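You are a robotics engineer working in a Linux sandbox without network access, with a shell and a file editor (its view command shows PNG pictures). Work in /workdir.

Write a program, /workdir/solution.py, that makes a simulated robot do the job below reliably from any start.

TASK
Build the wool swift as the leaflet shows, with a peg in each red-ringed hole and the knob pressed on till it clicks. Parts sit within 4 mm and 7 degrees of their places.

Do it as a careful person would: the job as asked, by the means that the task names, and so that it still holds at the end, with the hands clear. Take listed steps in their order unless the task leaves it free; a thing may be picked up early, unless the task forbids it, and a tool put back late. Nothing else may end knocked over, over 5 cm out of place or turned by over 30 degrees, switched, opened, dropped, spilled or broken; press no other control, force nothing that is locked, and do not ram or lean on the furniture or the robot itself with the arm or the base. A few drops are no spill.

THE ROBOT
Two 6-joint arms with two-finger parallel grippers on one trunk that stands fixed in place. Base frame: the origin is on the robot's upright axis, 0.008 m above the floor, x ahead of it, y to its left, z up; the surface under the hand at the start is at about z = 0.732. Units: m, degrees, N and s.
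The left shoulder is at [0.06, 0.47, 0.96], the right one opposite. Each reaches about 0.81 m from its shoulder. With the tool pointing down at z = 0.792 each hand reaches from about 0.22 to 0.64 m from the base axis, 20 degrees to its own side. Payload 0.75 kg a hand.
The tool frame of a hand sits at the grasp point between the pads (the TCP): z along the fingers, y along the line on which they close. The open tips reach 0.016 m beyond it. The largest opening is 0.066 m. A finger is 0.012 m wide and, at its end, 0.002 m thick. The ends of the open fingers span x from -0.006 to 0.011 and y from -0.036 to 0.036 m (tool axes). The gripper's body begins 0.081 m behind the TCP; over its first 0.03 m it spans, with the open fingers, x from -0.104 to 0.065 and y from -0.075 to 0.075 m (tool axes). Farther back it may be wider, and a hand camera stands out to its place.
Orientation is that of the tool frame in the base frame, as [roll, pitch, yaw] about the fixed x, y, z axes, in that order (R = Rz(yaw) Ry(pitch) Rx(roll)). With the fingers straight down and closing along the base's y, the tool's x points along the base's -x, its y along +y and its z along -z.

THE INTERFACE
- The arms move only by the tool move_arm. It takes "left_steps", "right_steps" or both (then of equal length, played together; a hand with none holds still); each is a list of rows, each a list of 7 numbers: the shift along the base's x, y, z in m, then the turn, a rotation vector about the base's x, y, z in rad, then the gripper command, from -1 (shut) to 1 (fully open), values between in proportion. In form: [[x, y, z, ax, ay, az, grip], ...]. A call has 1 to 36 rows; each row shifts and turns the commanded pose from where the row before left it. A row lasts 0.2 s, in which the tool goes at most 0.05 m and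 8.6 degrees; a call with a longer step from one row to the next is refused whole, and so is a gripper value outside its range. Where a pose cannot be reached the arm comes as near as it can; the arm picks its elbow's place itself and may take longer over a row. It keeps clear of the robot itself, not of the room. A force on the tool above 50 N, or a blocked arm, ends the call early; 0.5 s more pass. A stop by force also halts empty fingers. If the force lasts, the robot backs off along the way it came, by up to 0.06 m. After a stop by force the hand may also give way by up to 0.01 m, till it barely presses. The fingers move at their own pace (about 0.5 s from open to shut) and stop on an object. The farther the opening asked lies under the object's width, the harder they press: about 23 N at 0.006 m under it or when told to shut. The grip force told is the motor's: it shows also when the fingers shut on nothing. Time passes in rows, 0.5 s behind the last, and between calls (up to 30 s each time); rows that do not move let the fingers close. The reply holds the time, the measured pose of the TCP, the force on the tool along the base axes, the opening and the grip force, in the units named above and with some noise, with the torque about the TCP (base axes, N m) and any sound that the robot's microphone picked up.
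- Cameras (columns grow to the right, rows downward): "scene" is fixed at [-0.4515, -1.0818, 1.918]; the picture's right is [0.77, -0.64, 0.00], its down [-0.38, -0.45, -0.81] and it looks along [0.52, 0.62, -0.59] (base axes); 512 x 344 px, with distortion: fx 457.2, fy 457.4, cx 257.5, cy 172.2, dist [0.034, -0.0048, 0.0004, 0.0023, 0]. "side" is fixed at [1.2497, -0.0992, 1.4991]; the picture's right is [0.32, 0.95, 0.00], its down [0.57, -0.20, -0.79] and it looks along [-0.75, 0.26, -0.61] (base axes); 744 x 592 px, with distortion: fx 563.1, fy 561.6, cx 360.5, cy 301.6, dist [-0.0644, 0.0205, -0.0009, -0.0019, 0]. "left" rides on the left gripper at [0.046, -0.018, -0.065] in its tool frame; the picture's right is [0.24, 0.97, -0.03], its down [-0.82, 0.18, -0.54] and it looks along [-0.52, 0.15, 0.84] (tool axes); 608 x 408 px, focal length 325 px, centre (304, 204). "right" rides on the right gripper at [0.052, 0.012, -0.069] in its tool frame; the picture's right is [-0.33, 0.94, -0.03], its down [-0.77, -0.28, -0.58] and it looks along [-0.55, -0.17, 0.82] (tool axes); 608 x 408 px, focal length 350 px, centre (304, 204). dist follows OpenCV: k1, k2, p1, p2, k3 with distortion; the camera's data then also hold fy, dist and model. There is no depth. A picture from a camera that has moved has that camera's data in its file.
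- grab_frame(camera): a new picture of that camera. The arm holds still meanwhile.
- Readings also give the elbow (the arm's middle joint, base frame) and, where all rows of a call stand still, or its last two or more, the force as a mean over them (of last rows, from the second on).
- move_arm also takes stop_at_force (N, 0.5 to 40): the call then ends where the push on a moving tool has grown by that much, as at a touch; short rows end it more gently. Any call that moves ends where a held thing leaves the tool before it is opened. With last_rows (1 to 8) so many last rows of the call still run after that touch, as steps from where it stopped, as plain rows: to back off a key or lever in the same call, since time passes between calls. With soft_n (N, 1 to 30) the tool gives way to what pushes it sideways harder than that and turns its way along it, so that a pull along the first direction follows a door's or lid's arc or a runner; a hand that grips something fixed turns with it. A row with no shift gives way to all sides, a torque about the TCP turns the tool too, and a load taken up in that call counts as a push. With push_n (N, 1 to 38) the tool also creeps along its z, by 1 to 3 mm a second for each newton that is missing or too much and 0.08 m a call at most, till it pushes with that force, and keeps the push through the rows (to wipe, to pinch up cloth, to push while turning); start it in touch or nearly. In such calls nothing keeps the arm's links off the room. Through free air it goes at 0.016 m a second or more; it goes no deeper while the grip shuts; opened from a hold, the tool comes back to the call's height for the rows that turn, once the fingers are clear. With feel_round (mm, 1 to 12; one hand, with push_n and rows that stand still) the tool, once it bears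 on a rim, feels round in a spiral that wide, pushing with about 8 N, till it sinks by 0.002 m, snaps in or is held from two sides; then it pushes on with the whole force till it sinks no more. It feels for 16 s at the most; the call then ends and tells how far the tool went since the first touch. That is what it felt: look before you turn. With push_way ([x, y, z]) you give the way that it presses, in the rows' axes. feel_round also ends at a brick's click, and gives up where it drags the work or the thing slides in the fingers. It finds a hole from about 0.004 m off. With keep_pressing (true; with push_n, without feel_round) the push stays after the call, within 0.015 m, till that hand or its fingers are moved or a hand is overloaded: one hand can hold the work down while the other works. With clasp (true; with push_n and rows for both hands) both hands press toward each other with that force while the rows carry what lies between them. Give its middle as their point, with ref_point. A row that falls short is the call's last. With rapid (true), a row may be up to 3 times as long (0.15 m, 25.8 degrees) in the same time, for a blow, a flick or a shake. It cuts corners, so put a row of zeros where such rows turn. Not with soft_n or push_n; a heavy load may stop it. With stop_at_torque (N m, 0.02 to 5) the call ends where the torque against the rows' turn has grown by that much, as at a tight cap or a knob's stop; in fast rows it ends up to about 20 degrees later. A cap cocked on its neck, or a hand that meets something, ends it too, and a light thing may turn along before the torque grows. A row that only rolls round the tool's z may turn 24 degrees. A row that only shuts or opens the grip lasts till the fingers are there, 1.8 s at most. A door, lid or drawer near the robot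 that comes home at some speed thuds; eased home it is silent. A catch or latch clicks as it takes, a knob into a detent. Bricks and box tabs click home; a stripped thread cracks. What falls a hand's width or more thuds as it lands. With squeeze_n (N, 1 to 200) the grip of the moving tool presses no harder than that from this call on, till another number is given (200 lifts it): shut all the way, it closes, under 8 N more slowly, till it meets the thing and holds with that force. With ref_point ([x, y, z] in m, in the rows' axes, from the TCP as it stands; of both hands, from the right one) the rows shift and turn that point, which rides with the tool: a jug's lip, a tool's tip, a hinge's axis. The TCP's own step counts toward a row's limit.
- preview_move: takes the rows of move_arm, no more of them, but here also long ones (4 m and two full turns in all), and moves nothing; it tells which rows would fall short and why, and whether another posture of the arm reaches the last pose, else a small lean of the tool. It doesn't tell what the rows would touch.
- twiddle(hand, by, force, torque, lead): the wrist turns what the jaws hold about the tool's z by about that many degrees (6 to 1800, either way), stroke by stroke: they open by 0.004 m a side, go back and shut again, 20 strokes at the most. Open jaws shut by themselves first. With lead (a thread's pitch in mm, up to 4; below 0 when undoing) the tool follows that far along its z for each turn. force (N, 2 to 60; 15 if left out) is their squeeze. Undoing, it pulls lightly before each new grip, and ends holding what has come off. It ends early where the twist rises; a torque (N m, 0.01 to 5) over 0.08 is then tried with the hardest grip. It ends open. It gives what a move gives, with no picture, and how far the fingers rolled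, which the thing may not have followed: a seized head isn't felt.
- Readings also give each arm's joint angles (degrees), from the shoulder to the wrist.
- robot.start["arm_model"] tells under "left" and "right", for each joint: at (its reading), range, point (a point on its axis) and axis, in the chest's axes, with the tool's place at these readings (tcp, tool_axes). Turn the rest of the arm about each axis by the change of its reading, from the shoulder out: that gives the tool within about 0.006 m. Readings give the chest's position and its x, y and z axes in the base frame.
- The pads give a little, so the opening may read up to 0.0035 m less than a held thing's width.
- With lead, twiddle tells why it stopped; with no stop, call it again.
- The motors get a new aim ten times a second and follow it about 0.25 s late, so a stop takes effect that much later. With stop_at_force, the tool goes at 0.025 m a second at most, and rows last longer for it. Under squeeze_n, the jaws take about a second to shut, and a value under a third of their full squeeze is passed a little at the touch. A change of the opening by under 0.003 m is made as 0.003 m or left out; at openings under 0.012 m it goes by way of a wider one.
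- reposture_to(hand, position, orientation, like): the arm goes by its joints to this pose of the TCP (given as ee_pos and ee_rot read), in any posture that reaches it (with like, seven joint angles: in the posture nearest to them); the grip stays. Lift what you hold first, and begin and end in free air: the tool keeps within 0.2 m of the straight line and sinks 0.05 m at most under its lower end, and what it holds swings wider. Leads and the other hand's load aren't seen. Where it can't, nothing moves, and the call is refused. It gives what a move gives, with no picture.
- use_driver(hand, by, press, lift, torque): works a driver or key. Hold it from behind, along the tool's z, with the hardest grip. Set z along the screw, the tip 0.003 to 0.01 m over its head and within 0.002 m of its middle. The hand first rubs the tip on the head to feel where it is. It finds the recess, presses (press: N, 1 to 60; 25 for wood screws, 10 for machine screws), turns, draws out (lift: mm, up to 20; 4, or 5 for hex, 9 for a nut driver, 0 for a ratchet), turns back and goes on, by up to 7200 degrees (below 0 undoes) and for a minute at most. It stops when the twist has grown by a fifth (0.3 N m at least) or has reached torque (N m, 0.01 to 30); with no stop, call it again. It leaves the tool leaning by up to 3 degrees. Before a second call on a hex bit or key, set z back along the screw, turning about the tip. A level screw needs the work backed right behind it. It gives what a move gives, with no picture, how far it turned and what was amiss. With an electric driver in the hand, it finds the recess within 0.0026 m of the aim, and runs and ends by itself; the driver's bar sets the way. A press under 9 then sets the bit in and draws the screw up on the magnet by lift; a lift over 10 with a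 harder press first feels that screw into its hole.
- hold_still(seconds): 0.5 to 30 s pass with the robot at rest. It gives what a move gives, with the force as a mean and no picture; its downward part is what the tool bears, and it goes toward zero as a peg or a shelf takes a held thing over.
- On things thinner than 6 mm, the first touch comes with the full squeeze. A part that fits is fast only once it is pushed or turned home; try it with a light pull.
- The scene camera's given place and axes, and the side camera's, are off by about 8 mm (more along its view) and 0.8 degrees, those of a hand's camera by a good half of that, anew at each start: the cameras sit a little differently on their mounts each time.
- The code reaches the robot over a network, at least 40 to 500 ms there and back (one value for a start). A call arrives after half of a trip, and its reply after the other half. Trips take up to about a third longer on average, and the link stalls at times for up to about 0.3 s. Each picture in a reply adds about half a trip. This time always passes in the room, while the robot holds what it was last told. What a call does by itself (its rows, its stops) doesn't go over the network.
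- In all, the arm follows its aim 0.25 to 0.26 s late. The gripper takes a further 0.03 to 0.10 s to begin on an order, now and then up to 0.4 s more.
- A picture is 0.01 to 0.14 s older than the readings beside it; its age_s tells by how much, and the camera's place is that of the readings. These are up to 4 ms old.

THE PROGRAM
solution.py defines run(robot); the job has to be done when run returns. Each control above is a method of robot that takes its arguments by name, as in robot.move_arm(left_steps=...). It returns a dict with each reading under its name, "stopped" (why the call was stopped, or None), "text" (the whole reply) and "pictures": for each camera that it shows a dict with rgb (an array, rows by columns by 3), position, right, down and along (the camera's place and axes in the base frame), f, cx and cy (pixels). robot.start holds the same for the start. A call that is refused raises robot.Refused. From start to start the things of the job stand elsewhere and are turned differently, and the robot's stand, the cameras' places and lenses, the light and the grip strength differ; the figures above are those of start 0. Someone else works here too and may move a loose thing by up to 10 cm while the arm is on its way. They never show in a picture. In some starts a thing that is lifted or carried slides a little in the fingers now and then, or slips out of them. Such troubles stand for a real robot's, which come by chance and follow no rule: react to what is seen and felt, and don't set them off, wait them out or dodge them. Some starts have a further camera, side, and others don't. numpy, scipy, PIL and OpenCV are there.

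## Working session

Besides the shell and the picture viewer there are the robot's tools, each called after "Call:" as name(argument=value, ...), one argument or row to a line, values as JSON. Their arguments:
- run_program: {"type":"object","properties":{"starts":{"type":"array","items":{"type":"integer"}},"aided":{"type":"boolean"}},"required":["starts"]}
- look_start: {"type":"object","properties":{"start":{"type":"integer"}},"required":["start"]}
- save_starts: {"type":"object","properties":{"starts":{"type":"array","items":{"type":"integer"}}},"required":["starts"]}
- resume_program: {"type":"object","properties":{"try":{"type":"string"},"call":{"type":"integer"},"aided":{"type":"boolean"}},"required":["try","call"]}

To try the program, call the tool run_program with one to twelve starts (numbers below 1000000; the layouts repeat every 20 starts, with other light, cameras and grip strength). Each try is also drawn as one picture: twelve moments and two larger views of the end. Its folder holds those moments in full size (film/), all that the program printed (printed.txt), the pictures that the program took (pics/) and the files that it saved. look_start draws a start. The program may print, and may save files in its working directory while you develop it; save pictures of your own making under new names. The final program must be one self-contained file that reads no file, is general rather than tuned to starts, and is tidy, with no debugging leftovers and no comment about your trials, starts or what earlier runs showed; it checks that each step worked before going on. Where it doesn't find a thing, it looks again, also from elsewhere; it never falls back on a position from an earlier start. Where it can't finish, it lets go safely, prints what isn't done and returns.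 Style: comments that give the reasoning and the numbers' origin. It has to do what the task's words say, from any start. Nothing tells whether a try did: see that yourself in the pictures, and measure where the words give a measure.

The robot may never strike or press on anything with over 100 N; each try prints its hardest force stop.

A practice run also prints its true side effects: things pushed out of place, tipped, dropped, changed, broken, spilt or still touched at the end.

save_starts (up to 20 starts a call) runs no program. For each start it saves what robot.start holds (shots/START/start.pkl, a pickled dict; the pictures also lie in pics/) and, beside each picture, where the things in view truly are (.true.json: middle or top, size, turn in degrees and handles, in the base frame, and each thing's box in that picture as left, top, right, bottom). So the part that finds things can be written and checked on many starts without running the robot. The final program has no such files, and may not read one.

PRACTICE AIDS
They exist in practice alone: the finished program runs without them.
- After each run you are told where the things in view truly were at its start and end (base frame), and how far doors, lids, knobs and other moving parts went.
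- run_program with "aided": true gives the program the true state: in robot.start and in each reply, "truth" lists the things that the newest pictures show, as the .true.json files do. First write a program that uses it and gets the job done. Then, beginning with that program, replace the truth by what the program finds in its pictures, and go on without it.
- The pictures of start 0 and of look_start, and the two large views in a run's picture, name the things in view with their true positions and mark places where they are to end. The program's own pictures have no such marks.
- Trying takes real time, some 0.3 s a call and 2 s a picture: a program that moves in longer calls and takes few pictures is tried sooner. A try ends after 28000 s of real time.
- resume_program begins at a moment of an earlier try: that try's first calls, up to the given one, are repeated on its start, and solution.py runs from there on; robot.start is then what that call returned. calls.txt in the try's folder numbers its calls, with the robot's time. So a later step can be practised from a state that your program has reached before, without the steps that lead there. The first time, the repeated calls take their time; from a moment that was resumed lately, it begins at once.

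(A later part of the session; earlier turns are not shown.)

```bash
cd /workdir && cat src/65_hands.py
```

```text
# ---------------------------------------------------------------- picking up and putting down

LIFT = 35 * MM                           # clears the deepest hole that a part may stand in
HOVER = 16 * MM                          # how far over its first touch a held part is looked at
PEG_FALL = 2.5 * MM                      # a peg that falls farther, or is pressed as it is let go, may rattle out
PLAYS = np.array([26, 18, 12, 7]) * MM   # how much wider than a part the fingers open; the more, the safer


class Seat:
    """Where a part is to go: its pose there, how far above that it first touches, and what it goes onto."""

    def __init__(self, frame, depth=0.0, bases=(), mouth=None):
        self.pose, self.depth, self.bases = frame, depth, bases
        self.slant = np.zeros(3) if mouth is None else (mouth - frame[:3, 3]) * [1, 1, 0] / depth

    def at(self, height):
        """The part's pose at this height on its way in."""
        return shifted(self.pose, height * UP + self.slant * np.clip(height, 0, self.depth))


class Handler(Bench):
    """Takes parts from where they lie to where they are wanted."""

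    @property
    def carrier(self):
        """The arm that holds a part, if any does."""
        return next((arm for arm in self.arms if arm.held), None)

    def track(self, base, views, spread=spreads(3, 1, 1, 3), guesses=()):
        """Corrects the pose of a part of the swift, and of all that moves with it; tells whether it is seen."""
        before = base.pose
        seen = self.refit(base, views, spread, guesses)
        for rider in base.riders:
            if rider.mounted and rider is not base:
                rider.pose = base.pose @ inverse(before) @ rider.pose
        return seen

    # ---- planning

    def hand_for(self, arm, part, frame, grip, rise=LIFT, openings=None):
        """The cost of the best way round to have a grip on a part at this pose, and its (tool pose, opening).

        The hand has to be able to back off along its fingers, and to rise so far with the part.
        """
        obstacles = self.bodies(part)

        def awkwardness(option):
            tool = option[0]
            return (arm.strain(part.withdrawn(tool, grip)) + arm.strain(shifted(tool, rise * UP))) / 4

        def crowding(option):
            tool, opening = option
            bodies = arm.bodies(arm.reach(tool), opening)
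            fingers, rest = skin_of(bodies[:2]), skin_of(bodies[2:])
            # A finger that brushes a loose neighbour only pushes it aside; anything more is out of the question.
            if clearance(fingers, self.fixtures + self.ground, MM) < 0.5 * MM:
                return np.inf
            backed_off = skin_of(arm.bodies(arm.reach(part.withdrawn(tool, grip)), opening)[2:])
            beside_fingers = clearance(fingers, obstacles, 0.02)
            beside_rest = clearance(np.r_[rest, backed_off], obstacles + self.ground, 0.03)
            if beside_fingers < -4 * MM or beside_rest < 3 * MM:
                return np.inf
            return 3 * np.exp(-beside_fingers / (4 * MM)) + 4 * np.exp(-beside_rest / (8 * MM))

        tools = part.equivalents(frame) @ grip
        from_above = (abs(tools[:, 2, 1]) < part.slant) & (tools[:, 2, 2] < -0.45)
        strains = [(arm.strain(tool), tool) for tool in tools[from_above]]
        return cheapest([(strain + 0.2 * rank ** 2, (tool, opening)) for strain, tool in strains
                         for rank, opening in enumerate(openings or part.girth + PLAYS)], awkwardness, crowding)

    def plan_grip(self, part, seat):
        """The best way to take a part to a seat, as (arm, grip, tool pose, opening); or None."""
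        least, best = np.inf, None
        grips = sorted(part.grips(part.pose), key=lambda pair: pair[0])
        for (cost, grip), arm in itertools.product(grips, self.arms):
            if cost >= least:
                break
            taking, hand = self.hand_for(arm, part, part.pose, grip)
            if cost + taking < least:
                # Whatever went wrong with an earlier grip may do so again, so unlike ones are preferred.
                cost += sum(2 * np.exp(-norm(twist_between(hand[0], take) / np.repeat([0.02, 20 * DEG], 3)))
                            for take in part.takes)
                cost += taking + self.hand_for(arm, part, seat.pose, grip, seat.depth + HOVER)[0]
                if cost < least:
                    least, best = cost, (arm, grip, *hand)
        trace("plan", part.name, "cost", least)
        return best

    def holds_at(self, part, frame):
        """All the arms and grips that get at a part at this pose, with their costs."""
        options = [(cost + self.hand_for(arm, part, frame, grip)[0], (arm, grip))
                   for cost, grip in part.grips(frame) for arm in self.arms]
        return [option for option in options if option[0] < np.inf]

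    def free_places(self, part):
        """Poses for a part on free felt, within easy reach of one hand or midway between both."""
        others = self.bodies(part) + self.clutter
        grid = itertools.product(np.linspace(-0.12, 0.12, 7), np.linspace(-0.36, 0.36, 19), [0])
        spots = apply(self.board, np.array(list(grid)))
        for turn, axes in itertools.product(range(0, 360, 30), part.attitudes()):
            frames = [pose(spot, rot_z(turn * DEG)) @ resting(part.shape, axes, 0) for spot in spots]
            rooms = np.array([clearance(apply(frame, part.shape.skin), others, 0.12) for frame in frames])
            for handy in itertools.product((0.33, 0.45), (-0.33, -0.18, 0, 0.18, 0.33)):
                best = np.argmin(norm(spots[:, :2] - handy) - 1.5 * rooms + (rooms < ROOM))
                if rooms[best] >= ROOM:
                    yield frames[best]

    def stopover(self, part, seat):
        """A free place on the felt where a part can be gripped anew, if no single grip takes it to its seat.

        The hand can turn a part by a quarter at a time, so one that is upside down is first laid on its side.
        """
        def leg(holds, frame):
            return cheapest(holds, lambda hold: self.hand_for(hold[0], part, frame, hold[1])[0])[0]

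        legs = [functools.partial(leg, self.holds_at(part, frame)) for frame in (part.pose, seat.pose)]
        _, frame = cheapest([(0, frame) for frame in self.free_places(part)], *legs)
        if frame is None:
            raise Setback(f"no grip takes the {part.name} to its seat")
        trace("stopover", part.name, frame[:3, 3], frame[:3, 2], _)
        return Seat(frame)

    # ---- picking up

    def pick_up(self, part, views, arm, grip, take, opening):
        """Grips a part that these views have shown, as planned, and lifts it."""
        def approach():
            self.park(arm.other)
            arm.opening = opening
            self.travel(arm, part.withdrawn(take, grip))

        def still_there():
            views.append(View(arm))
            hidden = views[-1].shows(apply(part.pose, part.shape.skin), self.bodies(part)).mean() < 0.1
            return hidden or self.refit(part, views[-1:], spreads(1, 0.5, 0.5, 1)) and self.refit(part, views)

        def drift():
            return apply(part.pose, point) - apply(take, PAD)

        def give_up(reason):
            arm.glide(part.withdrawn(take, grip))
            raise Setback(reason)

        trace("grip", part.name, arm.name, "at", apply(grip, PAD) / MM, "lean", np.arctan2(grip[0, 2], -grip[2, 2]) / DEG, "play", (opening - part.girth) / MM, "take", arm.joints_for(take) / DEG)
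        part.takes.append(take)
        point = apply(inverse(part.pose) @ take, PAD)
        approach()
        # Someone may have moved it meanwhile. From straight above a pale peg may not show on the pale rack, though.
        if not still_there():
            if not self.recognise(part, views) or norm(drift()) > 3 * MM:
                raise Setback(f"the {part.name} has moved")
            approach()
        take = shifted(take, drift())
        arm.settle(part.withdrawn(take, grip), PAD, 1.5 * MM, 3 * MM, 4)
        arm.glide(take @ pose(-3 * MM * UP))
        arm.settle(take, PAD, 1.5 * MM, 2 * MM, 4)
        if not still_there():
            give_up(f"the {part.name} is not seen between the fingers")
        take = shifted(take, drift())
        arm.settle(take, PAD, 1.2 * MM, 1.5 * MM, 6)
        trace("take miss", arm.miss(take, PAD) / MM)
        if norm(arm.miss(take, PAD)) > 4 * MM:
            give_up(f"the fingers do not get round the {part.name}")
        arm.set_opening(0)
        trace("gap", arm.gap / MM, part.width / MM)
        if not arm.grips(part, grip):
            arm.set_opening(opening)
            give_up(f"the fingers missed the {part.name}")
        arm.held, arm.hold = part, inverse(grip)
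        arm.glide(shifted(take, LIFT * UP), 6 * MM)   # slowly, out of the hole that it may stand in

    def hand_over(self, giver):
        """Passes a bar that was taken from its underside or its edge to the other hand, which takes it from its top."""
        part, taker = giver.held, giver.other
        opening, back = part.girth + PLAYS[0], pose(-0.07 * UP)
        grips = [(cost, grip) for cost, each in part.grips(np.eye(4)) for grip in part.equivalents(np.eye(4)) @ each]
        place = np.array([0.38, 0, self.level + 0.27])   # in free air, where both hands are at ease
        options = []
        for angles in itertools.product(range(0, 91, 15), range(-60, 61, 20), range(0, 360, 30)):
            give = pose(place, leaning(giver, place, *angles))
            strain = giver.strain(give) + giver.strain(give @ back)
            for cost, grip in grips if strain < np.inf else ():
                take = give @ giver.hold @ grip
                options.append((cost + strain + taker.strain(take) + taker.strain(take @ back), (give, grip)))

        def crowding(option):
            frame = option[0] @ giver.hold
            one, other = [arm.bodies(arm.reach(tool), opening) + arm.bodies(arm.reach(tool @ back), opening)
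                          for arm, tool in ((giver, option[0]), (taker, frame @ option[1]))]
            if clearance(skin_of(one + other + [(part.shape, frame)]), self.bodies() + self.ground, 0.05) < 0.05:
                return np.inf
            room = clearance(skin_of(one), other, 0.05)
            return (0.05 / room - 1) ** 2 if room > ROOM else np.inf

        _, choice = cheapest(options, crowding)
        if choice is None:
            raise Setback(f"the hands cannot turn the {part.name} over")
        give, grip = choice
        trace("hand over", _, giver.joints_for(give) / DEG, taker.joints_for(give @ giver.hold @ grip) / DEG, (give @ giver.hold)[:3, 0])
        self.travel(giver, give)
        taker.opening = opening
        self.travel(taker, give @ giver.hold @ grip @ back, has_priority=False)
        if self.check_load(giver, Seat(part.pose), [View(giver), View(taker)]) > 2 * MM:
            raise Setback(f"the {part.name} cannot be made out")
        take = giver.tool @ giver.hold @ grip
        taker.glide(part.withdrawn(take, grip))
        taker.settle(part.withdrawn(take, grip), PAD, 2 * MM, 2 * MM, 4)
        taker.glide(take)
        taker.settle(take, PAD, MM, MM, 6)
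        taker.set_opening(0)
        if taker.grips(part, grip):
            giver.held, taker.held, taker.hold = None, part, inverse(grip)
        free = self.carrier.other
        free.set_opening(opening)
        free.glide(free.tool @ back)
        if free is taker:
            raise Setback(f"the fingers missed the {part.name}")

    # ---- putting down

    def check_load(self, arm, seat, views):
        """Corrects how the part sits in the fingers and where its bases stand; returns how uncertain that stays."""
        part, pads = arm.held, arm.tool @ pose(PAD)
        # The pads fix the part sideways; it may slide between them and swivel about the line that they close on.
        spread = [4 * MM, 0.7 * MM, 5 * MM, DEG, 5 * DEG, DEG, 0]
        for x, swivel, z in itertools.product((0, -2, 2), repeat=3):
            guess = moved(pads, np.array([x, 0, z, 0, swivel, 0, 0]) * spread) @ pose(-PAD) @ arm.hold
            fit = Fit(part.shape, guess, pads, spread, views, self.bodies())
            trace("hold", part.name, (x, swivel, z), "support", fit.support, "state", fit.state * [4, .7, 5, 1, 5, 1, 0], "doubt", fit.doubt(np.zeros(3)) / MM, show=(views, part.shape, fit.pose))
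            if fit.support > (PLAIN if x or swivel or z else SEEN) * part.contrast:
                arm.hold = inverse(arm.tool) @ fit.pose
                if not all([self.track(base, views) for base in seat.bases]):
                    break
                doubts = [base.doubt((inverse(base.pose) @ seat.pose)[:3, 3]) for base in seat.bases[:1]]
                trace("   doubts", fit.doubt(np.zeros(3)) / MM, np.array(doubts or [0]) / MM)
                return max([fit.doubt(np.zeros(3)), *doubts])
        return np.inf

    def swept(self, arm, seat):
        """The room that an arm takes up as it puts its part into a seat and backs off."""
        down = self.tool_for(arm, seat.pose)
        return [(shape, tool @ inverse(arm.tool) @ frame) for shape, frame in arm.bodies(arm.joints, FULL_OPENING)
                for tool in (down, arm.held.withdrawn(down, inverse(arm.hold)))]

    def inspect_load(self, arm, seat):
        """Checks the part over its seat, with the other hand as an onlooker."""
        part, views = arm.held, [View(arm)]
        near = part.shape.skin[norm(part.shape.skin[:, :2]) < 0.06]
        points = np.concatenate([apply(frame, near) for frame in (arm.tool @ arm.hold, seat.pose)])
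        for enough in (0.5 * MM, 0.6 * MM, 0.8 * MM):
            views.append(self.look(points, views, [arm.other], 0.2, self.swept(arm, seat)))
            if self.check_load(arm, seat, views) < enough:
                return
        raise Setback(f"the {part.name} or its seat cannot be made out")

    @staticmethod
    def tool_for(arm, frame):
        """The tool pose nearest to the present one that has the held part at a pose, or at one that is as good."""
        turn = bearing((inverse(frame) @ arm.tool @ arm.hold)[:3, 1]) - np.pi / 2
        if isinstance(arm.held, Bar):
            turn -= wrap(turn, np.pi)
        return frame @ pose(axes=rot_z(turn)) @ inverse(arm.hold)

    def hand_at(self, arm, seat):
        """The (tool pose, opening) with which an arm can put its part into a seat as it holds it; or None."""
        return self.hand_for(arm, arm.held, seat.pose, inverse(arm.hold), seat.depth + HOVER)[1]

    def carry(self, arm, seat):
        """Takes the held part to just above a seat; returns how far the fingers may open there."""
        hand = self.hand_at(arm, seat)
        if hand is None:
            raise Setback(f"the {arm.held.name} cannot be put there as it is held")
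        tool, opening = hand
        trace("put", arm.joints_for(tool) / DEG)
        self.park(arm.other)
        self.travel(arm, shifted(tool, (seat.depth + HOVER) * UP))
        if not arm.still_holds():
            raise Setback(f"the {arm.held.name} has slipped")
        return opening

    def lower(self, arm, seat):
        """Lowers the held part into its seat, with a light push at most; tells whether it is well in."""
        turned = inverse(seat.pose) @ self.tool_for(arm, seat.pose)
        bottom = PEG_FALL if isinstance(arm.held, Peg) and seat.bases else 1.2 * MM
        height = arm.sink(lambda over: seat.at(over) @ turned, arm.hold[:3, 3], seat.depth, bottom, (0, 0, 2, 4, 6))
        arm.follow([arm.joints])   # takes the push off, or the hand would drop as it opens
        return height < max(3 * MM, seat.depth / 5)

    def let_go(self, arm, opening):
        part, here = arm.held, arm.tool
        part.pose, arm.held = here @ arm.hold, None
        arm.set_opening(opening)
        arm.glide(part.withdrawn(here, inverse(arm.hold)))

    def lay_down(self, arm, place):
        """Puts the held part down where a millimetre does not matter."""
        opening = self.carry(arm, place)
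        with contextlib.suppress(Setback):
            self.inspect_load(arm, place)
        self.lower(arm, place)
        self.let_go(arm, opening)

    def put_back(self, arm):
        """Returns the held part to where it was taken from, which may be a hole, or else lays it on free felt."""
        part = arm.held
        _, frame = cheapest([(0, part.pose)] + [(20, frame) for frame in self.free_places(part)],
                            lambda frame: self.hand_for(arm, part, frame, inverse(arm.hold))[0])
        if frame is None:
            raise Setback(f"there is no place to lay the {part.name}")
        self.lay_down(arm, Seat(frame, LIFT - HOVER))

    def recover(self):
        """After a setback: sees whether a hand still holds its part, and takes the hands out of the way."""
        arm = self.carrier
        if arm:
            arm.set_opening(0)
            if not arm.still_holds():
                print(f"The {arm.held.name} slipped out of the fingers.")
                trace("DROPPED", arm.held.name)
                under = arm.tool @ arm.hold
                arm.held.pose, arm.held = shifted(under, (self.level - under[2, 3]) * UP), None
        for arm in self.arms:
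            with contextlib.suppress(Unreachable):
                if arm.tool[2, 3] < self.level + 0.12:
                    arm.glide(shifted(arm.tool, 0.05 * UP))
        for arm in self.arms:
            with contextlib.suppress(Unreachable):
                self.park(arm)
```

```bash
cd /workdir && cat src/00_head.py src/20_arm.py
```

```text
"""Builds the wool swift: foot, cross foot, spindle, bush, light arm, dark arm, knob, four pegs.

The readings of the arms are degrees off and the holes leave about a millimetre, so the program first
calibrates both arms and hand cameras on the grain of the board's felt. It then finds the parts by fitting
their shapes to the edges in the pictures. Each part is looked at again before it is gripped, in the fingers
over its seat, and after it is let go; a step that did not work is done again from wherever the part lies.

Units are metres and radians; poses are 4 x 4 matrices in the base frame.
"""
import contextlib
import functools
import itertools

import cv2
import numpy as np
from scipy.spatial import ConvexHull
from scipy.spatial.transform import Rotation

MM = 0.001
DEG = np.pi / 180
UP = np.array([0.0, 0.0, 1.0])


class Setback(Exception):
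    """A step went wrong in a way that a fresh look and another try may mend."""


class Unreachable(Setback):
    """A move was not begun, because there is no safe way to make it."""


# ---------------------------------------------------------------- geometry

def rot(vector):
    """Rotation matrix of a rotation vector."""
    return cv2.Rodrigues(np.asarray(vector, float))[0]


def rotvec(matrix):
    return Rotation.from_matrix(matrix).as_rotvec()


def rot_x(angle):
    return rot([angle, 0, 0])


def rot_y(angle):
    return rot([0, angle, 0])


def rot_z(angle):
    return rot([0, 0, angle])


def pose(position=(0, 0, 0), axes=None):
    result = np.eye(4)
    result[:3, 3] = position
    if axes is not None:
        result[:3, :3] = axes
    return result


def inverse(frame):
    return pose(-frame[:3, 3] @ frame[:3, :3], frame[:3, :3].T)


def apply(frame, points):
    return np.asarray(points) @ frame[:3, :3].T + frame[:3, 3]


def shifted(frame, shift):
    return pose(frame[:3, 3] + shift, frame[:3, :3])


def moved(frame, twist):
    """The frame shifted along and turned about its own axes."""
    return frame @ pose(twist[:3], rot(twist[3:6]))


def twist_between(start, end):
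    """The twist for which moved(start, twist) is end."""
    step = inverse(start) @ end
    return np.r_[step[:3, 3], rotvec(step[:3, :3])]


def norm(vectors):
    return np.sqrt(np.sum(np.square(vectors), axis=-1))


def unit(vectors):
    return vectors / np.maximum(norm(vectors), 1e-12)[..., None]


def bearing(vector):
    return np.arctan2(vector[1], vector[0])


def wrap(angle, period=2 * np.pi):
    return (angle + period / 2) % period - period / 2


def tilt_of(frame):
    return np.arccos(np.clip(frame[2, 2], -1, 1))


def blur(image, sigma):
    return cv2.GaussianBlur(image, (0, 0), sigma)


def vertex_offset(before, peak, after):
    """Where a parabola through three equally spaced values has its top, from the middle one."""
    return 0.5 * (before - after) / np.minimum(before + after - 2 * peak, -1e-9)


# ---------------------------------------------------------------- the arms

# Link lengths as robot.start["arm_model"] gives them; its third joint is a dummy.
JOINTS = [0, 1, 3, 4, 5, 6]
UPPER_ARM = np.array([0.05955, 0.0, 0.3])
FOREARM = 0.3
WRIST_TO_TCP = 0.1997
# The part of the joints' ranges that keeps off a straight elbow and a straight wrist, and the part that is easy.
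USABLE = np.array([[-120, -70, 28, -130, 10, -172], [120, 70, 168, 130, 122, 172]]) * DEG
EASY = np.array([[-80, -30, 70, -40, 35, -90], [80, 52, 140, 40, 100, 90]]) * DEG
FINGERS_DOWN = np.diag([-1.0, 1.0, -1.0])
STIFFNESS = np.array([100, 230, 340, 75, 100, 10])   # of the joints in N m a radian, measured by pressing
FULL_OPENING, FULL_SQUEEZE = 0.066, 200
MAX_ROWS = 36


def eased(rows, gentleness):
    """The shares of a way that are done after each of at least so many rows, starting and ending slowly."""
    share = np.linspace(0, 1, int(np.ceil(rows - 0.01)) + 1)[1:]
    return share - gentleness * np.sin(2 * np.pi * share) / (2 * np.pi)


class Arm:
    """One arm: its kinematics, its calibration, and moves that make up for sag and friction."""

    def __init__(self, robot, name):
        self.robot, self.name = robot, name
        self.side = 1 if name == "left" else -1
        self.shoulder = np.array([0.06, 0.47 * self.side, 0.96])
        self.other = None                # the other arm
        self.trim = np.zeros(6)          # what the command needs beyond the model of sag and friction
        self.heading = np.zeros(6)       # which way each joint was last driven
        self.opening, self.squeeze = FULL_OPENING, FULL_SQUEEZE
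        self.held = None                 # the part in the fingers,
        self.hold = None                 # and its pose in the tool frame
        self.clicks = 0                  # how many were heard while this arm moved
        self.cast = np.ones(3)           # by how much its camera overdoes red, green and blue
        self.read(robot.start)
        self.mount = inverse(self.read_pose) @ told_camera_pose(robot.start["pictures"][name])
        self.set_errors(np.zeros(17))
        self.aim = self.joints.copy()
        self.command = self.forward(self.joints + self.lead(self.joints))

    def set_errors(self, errors):
        """Takes on a calibration: six joint zeros, the camera's twist on its mount, the base's shift and tilt."""
        self.errors, self.zero_error = errors, errors[:6]
        self.camera = moved(self.mount, errors[6:12])
        self.base = moved(pose(self.shoulder), np.r_[errors[12:], 0]) @ pose(-self.shoulder)

    def read(self, reply):
        self.reply = reply
        axes = Rotation.from_euler("xyz", reply[self.name + "_ee_rot"], degrees=True).as_matrix()
        self.read_pose = pose(reply[self.name + "_ee_pos"], axes)
        # The pose is read ten times finer than the joint angles.
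        joints = self.solve(self.read_pose)
        self.joints = np.array(reply[self.name + "_joint angles"])[JOINTS] * DEG if joints is None else joints
        self.gap = reply[self.name + "_finger_gap"]

    def links(self, joints):
        """Elbow, wrist and tool pose for these joint angles. The left arm's rolling joints are mirrored."""
        swing, shoulder, elbow, roll, pitch, spin = joints
        upper = rot_z(-self.side * swing) @ rot_y(shoulder)
        fore = upper @ rot_y(elbow)
        axes = fore @ rot_z(-self.side * roll) @ rot_y(pitch) @ rot_z(-self.side * spin)
        elbow_at = self.shoulder + upper @ UPPER_ARM
        wrist_at = elbow_at + fore[:, 2] * FOREARM
        return elbow_at, wrist_at, pose(wrist_at + axes[:, 2] * WRIST_TO_TCP, axes)

    def forward(self, joints):
        return self.links(joints)[2]

    def solve(self, tool):
        """Joint angles for a tool pose (elbow up, wrist bent down), or None if it is out of reach."""
        wrist = tool[:3, 3] - tool[:3, 2] * WRIST_TO_TCP - self.shoulder
        distance, upper = norm(wrist), norm(UPPER_ARM)
        if not 0.1 < distance < upper + FOREARM:
            return None
        crank = np.arctan2(UPPER_ARM[0], UPPER_ARM[2])
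        bend = np.arccos((distance ** 2 - upper ** 2 - FOREARM ** 2) / (2 * upper * FOREARM))
        shoulder = (np.arctan2(norm(wrist[:2]), wrist[2]) - crank
                    - np.arctan2(FOREARM * np.sin(bend), upper + FOREARM * np.cos(bend)))
        swing = bearing(wrist)
        rest = (rot_z(swing) @ rot_y(shoulder + bend + crank)).T @ tool[:3, :3]
        roll, spin = np.arctan2(rest[1, 2], rest[0, 2]), np.arctan2(rest[2, 1], -rest[2, 0])
        return np.array([-self.side * swing, shoulder, bend + crank, -self.side * roll, tilt_of(rest),
                         -self.side * spin])

    def tool_at(self, joints):
        """The true pose of the tool when the joints read these angles."""
        return self.base @ self.forward(joints + self.zero_error)

    @property
    def tool(self):
        return self.tool_at(self.joints)

    def joints_for(self, tool):
        """What the joints read with the tool at a true pose, or None if that is beyond their usable ranges."""
        joints = self.solve(inverse(self.base) @ tool)
        if joints is None:
            return None
        joints -= self.zero_error
        return joints if np.all((joints > USABLE[0]) & (joints < USABLE[1])) else None

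    def reach(self, tool):
        joints = self.joints_for(tool)
        if joints is None:
            raise Unreachable(f"the {self.name} arm cannot reach there")
        return joints

    def strain(self, tool):
        """How awkward a tool pose is: 0 if easy, infinite if it leaves a joint no room for corrections."""
        joints = self.joints_for(tool)
        if joints is None:
            return np.inf
        excess = np.maximum(((joints - EASY) / (USABLE - EASY)).max(0), 0)
        return excess @ excess if excess.max() < 0.85 else np.inf

    def bodies(self, joints, opening):
        """Both fingers, the hand and the forearm."""
        elbow, wrist, tool = self.links(joints + self.zero_error)
        tool = self.base @ tool
        finger = pose([0, opening / 2, 0])
        forearm = rot_z(bearing(wrist - self.shoulder)) @ rot_y(joints[1] + joints[2])
        return [(FINGER, tool @ finger), (FINGER, tool @ np.diag([1, -1, 1, 1]) @ finger), (HAND, tool),
                (FOREARM_SHAPE, pose(elbow, forearm))]

    def laden(self, joints):
        """The arm's bodies with what it holds."""
        load = [(self.held.shape, self.tool_at(joints) @ self.hold)] if self.held else []
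        return self.bodies(joints, max(self.gap, self.opening)) + load

    def lead(self, joints):
        """How far the command has to lie beyond the joint angles that the arm is to come to rest at.

        Measured on this robot: gravity pulls shoulder, elbow and wrist below their command. Friction leaves the
        heavy joints a dead band on either side, which at the shoulder grows with the reach (2.3 degrees at 0.55 m).
        """
        reach = norm(self.forward(joints)[:2, 3] - self.shoulder[:2])
        band = np.clip(3.0 * (reach - 0.22), 0.2, 1.1)
        sag = np.array([0, 0.2 - band, -0.42, 0, -0.35, 0])
        return (sag + self.heading * np.array([0.08, band, 0.15, 0, 0, 0.1])) * DEG

    def row_to(self, joints, wind_up=0.0):
        """The rows that take the command to where the joints read these angles, and by the wind-up beyond."""
        step = joints - self.aim
        self.heading = np.clip(self.heading + step / (0.12 * DEG), -1, 1)
        self.aim = joints
        target = self.forward(joints + self.lead(joints) + self.trim + wind_up)
        twist = np.r_[target[:3, 3] - self.command[:3, 3], rotvec(target[:3, :3] @ self.command[:3, :3].T)]
        self.command = target
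        count = int(max(norm(twist[:3]) / 0.048, norm(twist[3:]) / (8.3 * DEG))) + 1
        return [twist / count] * count

    def play(self, rows):
        grip = 2 * self.opening / FULL_OPENING - 1
        for first in range(0, len(rows), MAX_ROWS):
            steps = [[*map(float, row), float(grip)] for row in rows[first:first + MAX_ROWS]]
            self.read(self.robot.move_arm(**{self.name + "_steps": steps}, squeeze_n=self.squeeze))
            self.clicks += any(sound in str(self.reply.get("heard")) for sound in ("click", "snap"))
            if self.reply["stopped"] or "out of reach" in self.reply["text"]:
                self.restart()
                raise Setback(f"the {self.name} arm did not get there: {self.reply['stopped'] or 'out of reach'}")

    def restart(self):
        """After a stop the robot goes on from where the arm stands."""
        self.aim, self.command = self.joints.copy(), self.read_pose.copy()
        self.trim, self.heading = np.zeros(6), np.zeros(6)

    def follow(self, *ways):
        """Goes along ways of joint angles, one set to a row. The arm lags by a row, so it waits at the corners."""
        rows = []
        for way in filter(len, ways):
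            rows += [row for joints in way for row in self.row_to(joints)] + [np.zeros(6)]
        self.play(rows)

    def move(self, *ways):
        """Follows longer ways through free air, and learns how the robot's command drifts from the one kept here."""
        self.trim = np.zeros(6)
        self.follow(*ways)
        aimed = self.forward(self.aim)
        self.command = moved(self.command, 0.3 * twist_between(aimed, self.read_pose))
        trace("   move miss", (self.read_pose - aimed)[:3, 3] / MM)

    def line(self, start, end, step=0.02):
        """The straight way between two true tool poses, slow near its ends, or None if it leaves the reach."""
        twist = twist_between(start, end)
        shares = eased(max(norm(twist[:3]) / step, norm(twist[3:]) / (6 * DEG)), 0.7)
        way = [self.joints_for(moved(start, twist * share)) for share in shares]
        return None if any(joints is None for joints in way) else way

    def swing(self, start, end, step=0.035):
        """The way between two sets of joint angles when all joints turn evenly."""
        tools = [self.forward(joints) for joints in np.linspace(start, end, 7)]
        twists = np.array([twist_between(a, b) for a, b in zip(tools, tools[1:])])
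        shares = eased(6 * max(norm(twists[:, :3]).max() / step, norm(twists[:, 3:]).max() / (6.5 * DEG)), 0.25)
        return [start + (end - start) * share for share in shares]

    def glide(self, goal, step=0.012):
        way = self.line(self.tool_at(self.aim), goal, step)
        if way is None:
            raise Unreachable(f"the {self.name} arm cannot reach there")
        self.follow(way)

    def miss(self, goal, point):
        """From where a point of the tool frame is to where it would be with the tool at the goal."""
        return apply(goal, point) - apply(self.tool, point)

    def response(self, joints, point, fine):
        """How the joints shift a point of the tool frame and turn the tool, and what they do best for a wanted twist.

        After any move the light joints come to rest some 0.2 degrees off by chance, so not all six coordinates
        can be met. What counts is the point's place in plan; its height and the tool's turn count less.
        A fine move does without the shoulder, which is the jerkiest.
        """
        here = self.tool_at(joints)
        slope = np.array([np.r_[apply(tool, point) - apply(here, point), rotvec(tool[:3, :3] @ here[:3, :3].T)]
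                          for tool in map(self.tool_at, joints + 1e-4 * np.eye(6))]).T / 1e-4
        slope[:, 1] *= not fine
        weighted = slope.T / np.array([0.3 * MM, 0.3 * MM, 0.6 * MM, 0.8 * DEG, 0.8 * DEG, 0.8 * DEG]) ** 2
        return slope, np.linalg.solve(weighted @ slope + np.eye(6) / DEG ** 2, weighted)

    def fine_way(self, goal, point):
        """The tool's pose by a point's height, as fine moves lower it to a goal; it pitches by some degrees."""
        joints = self.reach(goal)
        slope, cure = self.response(joints, point, fine=True)
        pitching, pivot = slope[3:] @ cure[:, 2], apply(goal, point)
        return lambda height: pose(pivot + height * UP, rot(height * pitching)) @ shifted(goal, -pivot)

    def nudge(self, goal, point, push=0, fine=False):
        """One correcting move that brings a point of the tool frame to where the goal pose has it.

        For a push (N) straight down, each joint is wound up by its share of it: merely aiming lower would drag
        the work outward, since the joints are unequally stiff.
        """
        slope, cure = self.response(self.joints, point, fine)
        self.heading[1] *= not fine   # slackens the shoulder's command, so that it does not creep
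        # What the last move left undone is partly chance and partly a lasting error: learn a third of it, but not
        # the height that the work holds the tool at, nor that which a sticking joint will soon make up for.
        undone = np.clip(self.aim - self.joints, -DEG, DEG)
        self.trim += (undone - cure[:, 2] * (slope[2] @ undone) if push or fine else undone) / 3
        self.trim = np.clip(self.trim, -1.5 * DEG, 1.5 * DEG)   # or a blocked hand would press ever harder
        self.aim = self.joints.copy()
        twist = np.r_[self.miss(goal, point), rotvec(goal[:3, :3] @ self.tool[:3, :3].T)]
        self.play(self.row_to(self.joints + cure @ twist, -push * slope[2] / STIFFNESS))

    def settle(self, goal, point, within, height_within=1.5 * MM, tries=10):
        """Nudges the tool till the point is at its place."""
        for _ in range(tries):
            miss = self.miss(goal, point)
            if norm(miss[:2]) < within and abs(miss[2]) < height_within:
                break
            self.nudge(goal, point)

    def sink(self, way, point, top, bottom, pushes):
        """Lowers the tool in short steps along a way, which gives its pose by a height; returns the last height.

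        It is lined up over the top, where it may first touch. It ends at the bottom, at a click, or when each of
        the pushes (N) in turn has failed to get it on.
        """
        def height():
            return -self.miss(way(0), point)[2]

        self.glide(way(top + 6 * MM))
        self.settle(way(top + 3.5 * MM), point, 0.7 * MM)
        trim, clicks, stalls = self.trim.copy(), self.clicks, 0
        for _ in range(50):
            before = height()
            if before < bottom or stalls == len(pushes) or self.clicks > clicks:
                break
            push = pushes[stalls]
            self.nudge(way(before if push else max(before - 3 * MM, bottom - 1.5 * MM)), point, push)
            trace("   sink", push, height() / MM, self.miss(way(height()), point)[:2] / MM, self.reply[self.name + "_contact_force"])
            stalls = stalls + 1 if before - height() < (1.5 if push else 0.6) * MM else 0
            if not stalls and height() > bottom + 3 * MM:
                self.settle(way(height()), point, 1.3 * MM, tries=2)
        self.trim = trim
        return height()

    def set_opening(self, opening, squeeze=FULL_SQUEEZE):
        """Moves the fingers alone; they may take 0.5 s to begin and as long again to get there.

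        The arm was seen to sag meanwhile if its rows are all zero, so they sway by less than its friction.
        """
        self.opening, self.squeeze = float(np.clip(opening, 0, FULL_OPENING)), squeeze
        self.play([np.r_[sway * MM * UP, 0, 0, 0] for sway in (0.2, 0.2, -0.2, -0.2)])

    def grips(self, part, grip):
        """Whether the shut fingers stand as far apart as the part is wide; the pads give by up to 3.5 mm."""
        return -4.5 * MM < self.gap - part.span(grip) < 3 * MM

    def still_holds(self):
        return self.grips(self.held, inverse(self.hold))
```

```bash
cd /workdir && cat src/60_bench.py
```

```text
# ---------------------------------------------------------------- the bench: what is where, and getting about

# Poses for the first look round, varied so that every joint's error shows. The TCP's x, its y to the arm's own
# side, its height over the table, then the lean outward, the lean sideways and the spin in degrees.
SURVEY = [(0.33, 0.30, 0.30, -20, 0, 0), (0.24, 0.33, 0.22, -15, 10, 60), (0.42, 0.35, 0.26, -25, -10, 80),
          (0.50, 0.33, 0.22, -15, 0, 10), (0.52, 0.28, 0.26, 5, 10, -70), (0.40, 0.24, 0.20, -15, -12, -50),
          (0.27, 0.16, 0.24, -15, 0, 30), (0.42, 0.12, 0.27, 0, 12, 70), (0.33, 0.03, 0.22, -5, 0, 10),
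          (0.38, -0.03, 0.17, 25, 0, 45), (0.44, 0.02, 0.19, 25, -10, -40), (0.46, 0.06, 0.18, 20, 5, 110),
          (0.36, 0.02, 0.17, 10, 10, -85), (0.45, 0.05, 0.18, 30, 0, 0)]
REST = (0.32, 0.38, 0.24, -5, 0, 0)
# Where parts may lie, from the board's middle: up to the table's near edge and its ends, and a little beyond the board.
WORK_AREA = box((-0.19, -0.58, 0), (0.29, 0.58, 0))
TABLE_HEIGHT = 0.75   # roughly, as described; the felt's own height comes from the calibration
FINGER_TINT = (1.06, 1, 0.85)   # the grey fingers in the room's warm light, as a camera without a cast shows them
ROOM = 0.02           # kept from all things on the way: the arm was found to stray by 4 mm, and 16 at the most
# Supports from which a fit is worth a closer look, is believed, and is beyond doubt; wrong ones get about 0.1.
FAINT, SEEN, PLAIN = 0.15, 0.22, 0.36


def leaning(arm, place, lean, side_lean, spin):
    """The axes of a tool at a place that leans outward and sideways, and is spun, by so many degrees."""
    axes = rot_z(bearing(place - arm.shoulder)) @ rot_y(-lean * DEG) @ rot_x(arm.side * side_lean * DEG)
    return axes @ rot_z(arm.side * spin * DEG) @ FINGERS_DOWN


def survey_pose(arm, x, y, height, *angles):
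    place = np.array([x, y * arm.side, TABLE_HEIGHT + height])
    return pose(place, leaning(arm, place, *angles))


def cheapest(options, *further_costs):
    """The cheapest of (cost, option) pairs. Further costs are slow, so they are asked only where they can matter."""
    least, best = np.inf, None
    for cost, option in sorted(options, key=lambda pair: pair[0]):
        for further_cost in further_costs:
            cost += further_cost(option) if cost < least else 0
        if cost < least:
            least, best = cost, option
    return least, best


def spreads(shift, rise, roll, turn):
    """What a Fit lets a resting part do, from mm and degrees."""
    return [shift * MM, shift * MM, rise * MM, roll * DEG, min(roll, turn) * DEG, turn * DEG, 0]


class Bench:
    """The robot's knowledge of the board and the parts, and its ways of looking and moving among them."""

    def __init__(self, robot):
        self.arms = left, right = Arm(robot, "left"), Arm(robot, "right")
        left.other, right.other = right, left
        self.parts = []
        self.level = TABLE_HEIGHT                # of the felt
        self.board, self.scale = None, 1.0
        self.ground, self.fixtures, self.clutter = [], [(PLATFORM, np.eye(4))], []

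    # ---- moving

    def bodies(self, without=None):
        """All that stands on the ground."""
        absent = [without] + [arm.held for arm in self.arms]
        return self.fixtures + [part.body for part in self.parts if part.pose is not None and part not in absent]

    def route(self, arm, goal, other_joints):
        """The ways that take the tool to a pose: straight out into free air, across, and straight in; or None."""
        obstacles, other_arm = self.bodies() + self.ground, arm.other.laden(other_joints)

        def room(joints):
            """From the things, and from the other arm, which strays too."""
            points = skin_of(arm.laden(joints))
            return np.array([clearance(points, obstacles, 2 * ROOM), clearance(points, other_arm, 2 * ROOM) - 0.01])

        def exits(start):
            tool, cramped = arm.tool_at(start), room(start)
            if cramped.min() > ROOM:
                yield 0, [start]
            home = unit(survey_pose(arm, *REST)[:3, 3] - tool[:3, 3])
            for toll, direction in ((1, UP), (1.3, -tool[:3, 2]), (1.5, unit(UP + home)), (1.7, home)):
                for distance in (0.02, 0.04, 0.07, 0.11, 0.17):
                    way = arm.line(tool, shifted(tool, distance * direction))
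                    rooms = np.array([room(joints) for joints in way[-4:]] if way else [-np.inf])
                    if np.any(rooms < np.minimum(cramped - 2 * MM, ROOM)):
                        break
                    if rooms[-1].min() > ROOM:
                        yield toll * distance, [start, *way]

        def blocked(ends):
            across = arm.swing(ends[0][-1], ends[1][-1], 0.02)
            return 0 if all(room(joints).min() > 0.9 * ROOM for joints in across[2::4] + across) else np.inf

        end = arm.reach(goal)
        if room(end)[1] < ROOM:
            return None
        ends = [arm.aim], [end]
        if room(arm.aim).min() < ROOM or blocked(ends):
            pairs = itertools.product(exits(arm.aim), exits(end))
            _, ends = cheapest([(a + b, (out, back)) for (a, out), (b, back) in pairs], blocked)
        return ends and (ends[0][1:], arm.swing(ends[0][-1], ends[1][-1]), ends[1][-2::-1])

    def travel(self, arm, goal, has_priority=True):
        """Takes the tool to a pose. If need be, the other arm is parked first, and then this one on its way."""
        ways = self.route(arm, goal, arm.other.joints)
        for each in (arm.other, arm):
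            if ways is None and has_priority:
                self.park(each, has_priority=False)
                ways = self.route(arm, goal, arm.other.joints)
        if ways is None:
            raise Unreachable(f"the {arm.name} arm has no free way")
        arm.move(*ways)

    def park(self, arm, has_priority=True):
        rest = survey_pose(arm, *REST)
        if norm(arm.miss(rest, PAD)) > 0.04:
            self.travel(arm, rest, has_priority)

    # ---- looking

    def look(self, points, earlier=(), arms=None, distance=0.16, keep_off=()):
        """A new view of some points, from another side than the earlier views and with little in the way."""
        centre = points.mean(0)
        points = points[::len(points) // 60 + 1]
        sights = [unit(centre - view.eye) for view in earlier]
        options = []
        for arm in arms or [arm for arm in self.arms if not arm.held]:
            camera, radial = arm.camera, bearing(centre - arm.shoulder)
            for turn, lean, side_lean in itertools.product(range(-90, 91, 30), range(-20, 56, 15), range(-40, 41, 20)):
                axes = rot_z(radial + turn * DEG) @ rot_y(-lean * DEG) @ rot_x(side_lean * DEG) @ FINGERS_DOWN
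                # The fingers fill the picture's lower corners, so aim with its middle or its upper half.
                for row, farther in itertools.product((-0.35, -0.05), (1, 1.25, 1.6)):
                    sight = axes @ camera[:3, :3] @ unit(np.array([0, row, 1]))
                    tool = pose(centre - sight * distance * farther - axes @ camera[:3, 3], axes)
                    sameness = sum(np.exp((sight @ other - 1) / 0.2) for other in sights)
                    options.append((arm.strain(tool) + 3 * sameness + 2 * farther + (sight[2] + 0.7) ** 2 * 4
                                    + norm(arm.miss(tool, PAD)), (arm, tool)))

        def hindrance(option):
            arm, tool = option
            own = arm.bodies(arm.joints_for(tool), FULL_OPENING)
            busy = arm.other.bodies(arm.other.joints, arm.other.gap) if arm.other.held else []
            load = arm.other.laden(arm.other.joints) if busy else []
            skin = skin_of(own)
            if clearance(skin, self.bodies() + self.ground + self.clutter + load + list(keep_off), 0.033) < 0.033:
                return np.inf
            eye = tool @ arm.camera
            local = apply(inverse(eye), points)
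            outside = np.any(abs(local[:, :2]) > local[:, 2:] * [0.8, 0.55], 1)
            return 4 * np.mean(outside | hidden_by(own[:2] + busy + self.fixtures[:1], points, eye[:3, 3], 2 * MM))

        def cut_off(option):
            other = option[0].other
            stance = other.joints if other.held else other.reach(survey_pose(other, *REST))
            return np.inf if self.route(*option, stance) is None else 0

        _, choice = cheapest(sorted(options, key=lambda pair: pair[0])[:500], hindrance, cut_off)
        if choice is None:
            raise Unreachable("there is no place to look from")
        arm, tool = choice
        self.travel(arm, tool)
        if arm.opening < FULL_OPENING:
            arm.set_opening(FULL_OPENING)
        return View(arm)

    def look_at(self, part, earlier=(), arms=None):
        distance = 0.14 + 0.25 * norm(part.shape.high - part.shape.low)
        return self.look(apply(part.pose, part.shape.skin), earlier, arms, distance)

    def fit(self, part, guess, views, spread):
        heading = guess[:3, 0] if tilt_of(guess) < 45 * DEG or isinstance(part, Bar) else guess[:3, 2]
        pivot = pose(apply(guess, part.shape.middle), rot_z(bearing(heading)))
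        loads = [arm.laden(arm.joints)[-1] for arm in self.arms if arm.held]
        return Fit(part.shape, guess, pivot, spread, views, self.bodies(part) + loads)

    def refit(self, part, views, spread=spreads(4, 2, 3, 3), guesses=(), enough=SEEN):
        """Corrects a part's pose by these views; tells whether they show it near its supposed pose or a guess."""
        fit = best_of(self.fit(part, guess, views, spread) for guess in guesses or [part.pose])
        trace("refit", part.name, "support", fit.support, "moved", (apply(fit.pose, part.shape.middle) - part.middle) / MM, "tilt", tilt_of(fit.pose) / DEG, "doubt", fit.doubt(part.shape.middle) / MM, show=(views, part.shape, fit.pose))
        seen = fit.support > enough * part.contrast
        if seen:
            part.pose, part.doubt = fit.pose, fit.doubt
        return seen

    def colour_of(self, shape, frame, views, others):
        """The colour of what the views show at a shape's upper half."""
        points = apply(frame, shape.middle + 0.7 * (shape.skin - shape.middle))
        points = points[points[:, 2] >= np.percentile(points[:, 2], 65)]
        seen = [(view, points[view.shows(points, others)]) for view in views]
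        colours = [sample(view.colours, view.project(spots)[None])[0] for view, spots in seen if len(spots)]
        return np.median(np.concatenate(colours), 0) if colours else np.zeros(3)

    # ---- finding

    def sightings(self, part, search, levels, count, askew):
        """The fits of a part where a search suggests it at these levels, either upright or askew."""
        searches = [search]
        if part.holders:   # a search of its own round them, where bolder edges elsewhere do not crowd it out
            searches.append(Search(search.views, np.concatenate([apply(at, 0.08 * spokes(8)) for at in part.holders])))
        guesses = [guess for each, level in itertools.product(searches, levels)
                   for guess in part.candidates(each, level, count, askew)]
        for guess in guesses + ([] if askew else part.holders):
            if self.is_vacant(part, guess, 0.5) and self.is_borne(part, guess):
                fit = self.fit(part, guess, search.views, spreads(3, 3, 6, 2 if isinstance(part, Bar) else 6))
                trace("   candidate", part.name, guess[:3, 3].round(3), "support", fit.support, "tilt", tilt_of(fit.pose) / DEG, self.colour_of(part.shape, fit.pose, search.views, self.bodies()), self.is_likely(part, fit)) if fit.support > 0.15 else 0
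                if fit.support > FAINT * part.contrast and self.is_likely(part, fit):
                    yield fit

    def find(self, parts, search):
        """Gives poses to as many of some like parts as a search shows on the felt or on the table."""
        fits = []
        for askew, enough in ((False, PLAIN), (True, SEEN)):
            for part in parts:
                part.pose = None
            fits += self.sightings(parts[0], search, [self.level, self.table], len(parts) + 5, askew)
            for part in parts:
                best = best_of(fit for fit in fits if self.is_vacant(part, fit.pose, 0.12))
                if best and best.support > enough * part.contrast:
                    part.pose = best.pose
                    trace("found", part.name, part.middle.round(3), "support", best.support, "tilt", tilt_of(part.pose) / DEG)
            if parts[-1].pose is not None:
                return

    def is_vacant(self, part, frame, share):
        """Whether no more than a share of the part would be inside other parts at this pose."""
        points = apply(frame, part.shape.middle + 0.8 * (part.shape.skin - part.shape.middle))
        inside = [shape.contains(apply(inverse(at), points)) for shape, at in self.bodies(part)[len(self.fixtures):]]
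        return not inside or np.any(inside, 0).mean() <= share

    def is_borne(self, part, frame):
        """Whether something would be close under the part on all sides of its middle at this pose."""
        points, things = apply(frame, part.shape.skin), self.ground + self.bodies(part)
        sides = spokes(4) @ (points - apply(frame, part.shape.middle)).T > -8 * MM
        return all(clearance(points[side] - 5 * MM * UP, things, 3 * MM) < 3 * MM for side in sides)

    def is_likely(self, part, fit):
        """Whether a fit has the part's colour, and is sunk neither into the ground nor, if it lies, into a holder."""
        solid = self.ground + (self.fixtures if tilt_of(fit.pose) > 45 * DEG else [])
        return (clearance(apply(fit.pose, part.shape.skin), solid, MM) > -3.5 * MM
                and part.may_look(self.colour_of(part.shape, fit.pose, fit.views, self.bodies())))

    def recognise(self, part, views, enough=SEEN):
        """Adds two close views of where a part is thought to be; tells whether they show it."""
        try:
            views.append(self.look_at(part, views[-1:]))
            views.append(self.look_at(part, views[-1:], [views[-1].arm]))
        except Unreachable:
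            return False
        turning = 3 if isinstance(part, Bar) else 6
        return self.refit(part, views[-2:], spreads(4, 2, turning, turning), part.lookalikes(), enough)

    def locate(self, part):
        """Returns two close views of a part. If it is gone, it is sought round about there, then all over the table."""
        views, last = [], part.pose
        if last is not None and self.recognise(part, views):
            return views
        # It may lie on the table, on the felt, or on any bar.
        tops = [each.pose[2, 3] + each.height for each in self.parts if isinstance(each, Bar) and each.mounted]
        levels = [self.level, self.table, *np.unique(np.rint(np.array([self.level + 0.021, *tops]) / LAYER)) * LAYER]
        everywhere = [apply(self.board, [x, y, 0]) for x, ys in ((-0.09, (-0.46, 0.46)), (0.12, (0.46, -0.46)))
                      for y in np.linspace(*ys, 7)]
        likely = part.holders[:1] if last is None else [last]
        for spots in [[*frame[:2, 3], self.level] + 0.07 * spokes(5) for frame in likely] + [everywhere]:
            for spot in spots:
                with contextlib.suppress(Unreachable):
                    views.append(self.look(spot + 0.08 * spokes(12), views[-2:], distance=0.25))
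            part.pose, search = None, Search(list(views), apply(self.board, WORK_AREA))
            fits = [fit for askew in (False, True) for fit in self.sightings(part, search, levels, 6, askew)]
            for _ in range(6):   # from afar a false find may look as good as the true one
                if fits:
                    part.pose = best_of(fits).pose
                    fits = [fit for fit in fits if norm((fit.pose - part.pose)[:3, 3]) > 8 * MM]
                    if (self.recognise(part, views, SEEN if spots is everywhere else PLAIN)
                            and self.is_vacant(part, part.pose, 0.2)):
                        return views[-2:]
            part.pose = last
        raise Setback(f"the {part.name} is nowhere to be seen")

    @property
    def table(self):
        return self.level - BOARD[2] * self.scale * MM

    def survey(self):
        """Looks round with both hands, calibrates them, finds the board, and returns the views."""
        def visit(arm, *where):
            arm.move(arm.swing(arm.aim, arm.solve(survey_pose(arm, *where))))

        for arm in self.arms:
            visit(arm, *SURVEY[0])
        views = []
        for ahead in (0.0, 0.05):
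            for arm in self.arms:
                for x, *rest in SURVEY:
                    visit(arm, x + ahead, *rest)
                    views.append(View(arm))
                visit(arm, *REST)
                arm.cast = np.median([view.finger_tint() for view in views[-len(SURVEY):]], 0) / FINGER_TINT
            self.level, doubt = calibrate(self.arms, views, TABLE_HEIGHT)
            trace("level", self.level, "doubt", doubt / MM)
            if doubt < 0.5 * MM:
                self.find_board(views)
                self.furnish()
                return views
        raise Setback("the arms could not be calibrated on the felt")

    def find_board(self, views):
        """The board's pose and the kit's scale: roughly from where the green ends, then by the edges."""
        def green_within(image, size):
            rows, columns = 2 * np.rint(size / 6).astype(int) + 1
            return cv2.boxFilter(image, -1, (columns, rows), normalize=False, borderType=cv2.BORDER_CONSTANT)

        grid = level_grid(*WORKSPACE, 3 * MM, self.level)
        green, seen = np.sum([[view.from_above(image, grid) * (norm(grid - view.eye) < 0.6)
                               for image in (view.felt() * view.unscreened, view.unscreened)] for view in views], 0)
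        share, middle = np.minimum(green / (seen + 1), 0.5), grid.mean((0, 1))
        options = []
        for turn in np.arange(-20, 21) * DEG:
            turned = (grid - middle) @ rot_z(turn).T + middle
            upright = sample(share, (turned - grid[0, 0])[..., 1::-1] / (3 * MM))
            for scale in np.arange(0.86, 1.1, 0.01):
                felt = (BOARD[:2] - 2 * BOARD_RIM) * scale
                inner, exact, outer = [green_within(upright, felt + border) for border in (-30, 0, 30)]
                score = (exact - inner) - (outer - exact)
                options.append((-score.max(), (pose(turned.reshape(-1, 3)[score.argmax()], rot_z(turn)), scale)))
        self.board, self.scale = cheapest(options)[1]
        for shifts in (np.arange(-4, 5) * 0.015, [0]):   # an arm of the swift may cover one end of the felt
            shape, guesses = board_shape(self.scale), [self.board @ pose([0, shift, 0]) for shift in shifts]
            fit = best_of(Fit(shape, guess, guess, [6 * MM, 8 * MM, 0, 0, 0, DEG, 0.015], views) for guess in guesses)
            trace("board", fit.pose[:3, 3], bearing(fit.pose[:3, 0]) / DEG, self.scale * fit.growth, "support", fit.support, fit.state)
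            self.board, self.scale = fit.pose, self.scale * fit.growth
        if fit.support < SEEN:
            raise Setback("the board is not to be seen")

    def furnish(self):
        """Sets up what the hands have to keep clear of round the board."""
        half, thickness = BOARD[:2] / 2, BOARD[2]
        slabs = [box((*-half, -thickness), (*half, 0)), box((-400, -900, -50), (900, 900, -thickness))]
        self.ground = [(Shape(slabs, scale=self.scale, spacing=500), self.board)]
        shelf = box((60, 595, -100), (900, 900, 900))   # it stands at the table's left end
        self.fixtures += [(board_shape(self.scale), self.board), (Shape([shelf], spacing=500), self.board)]
        # What lies beyond the board is not the kit's and is not looked into: looks keep well above it.
        beyond = box((half[0] + 30, -900, 0), (900, 900, 120))
        self.clutter = [(Shape([beyond], scale=self.scale, spacing=500), self.board)]
```

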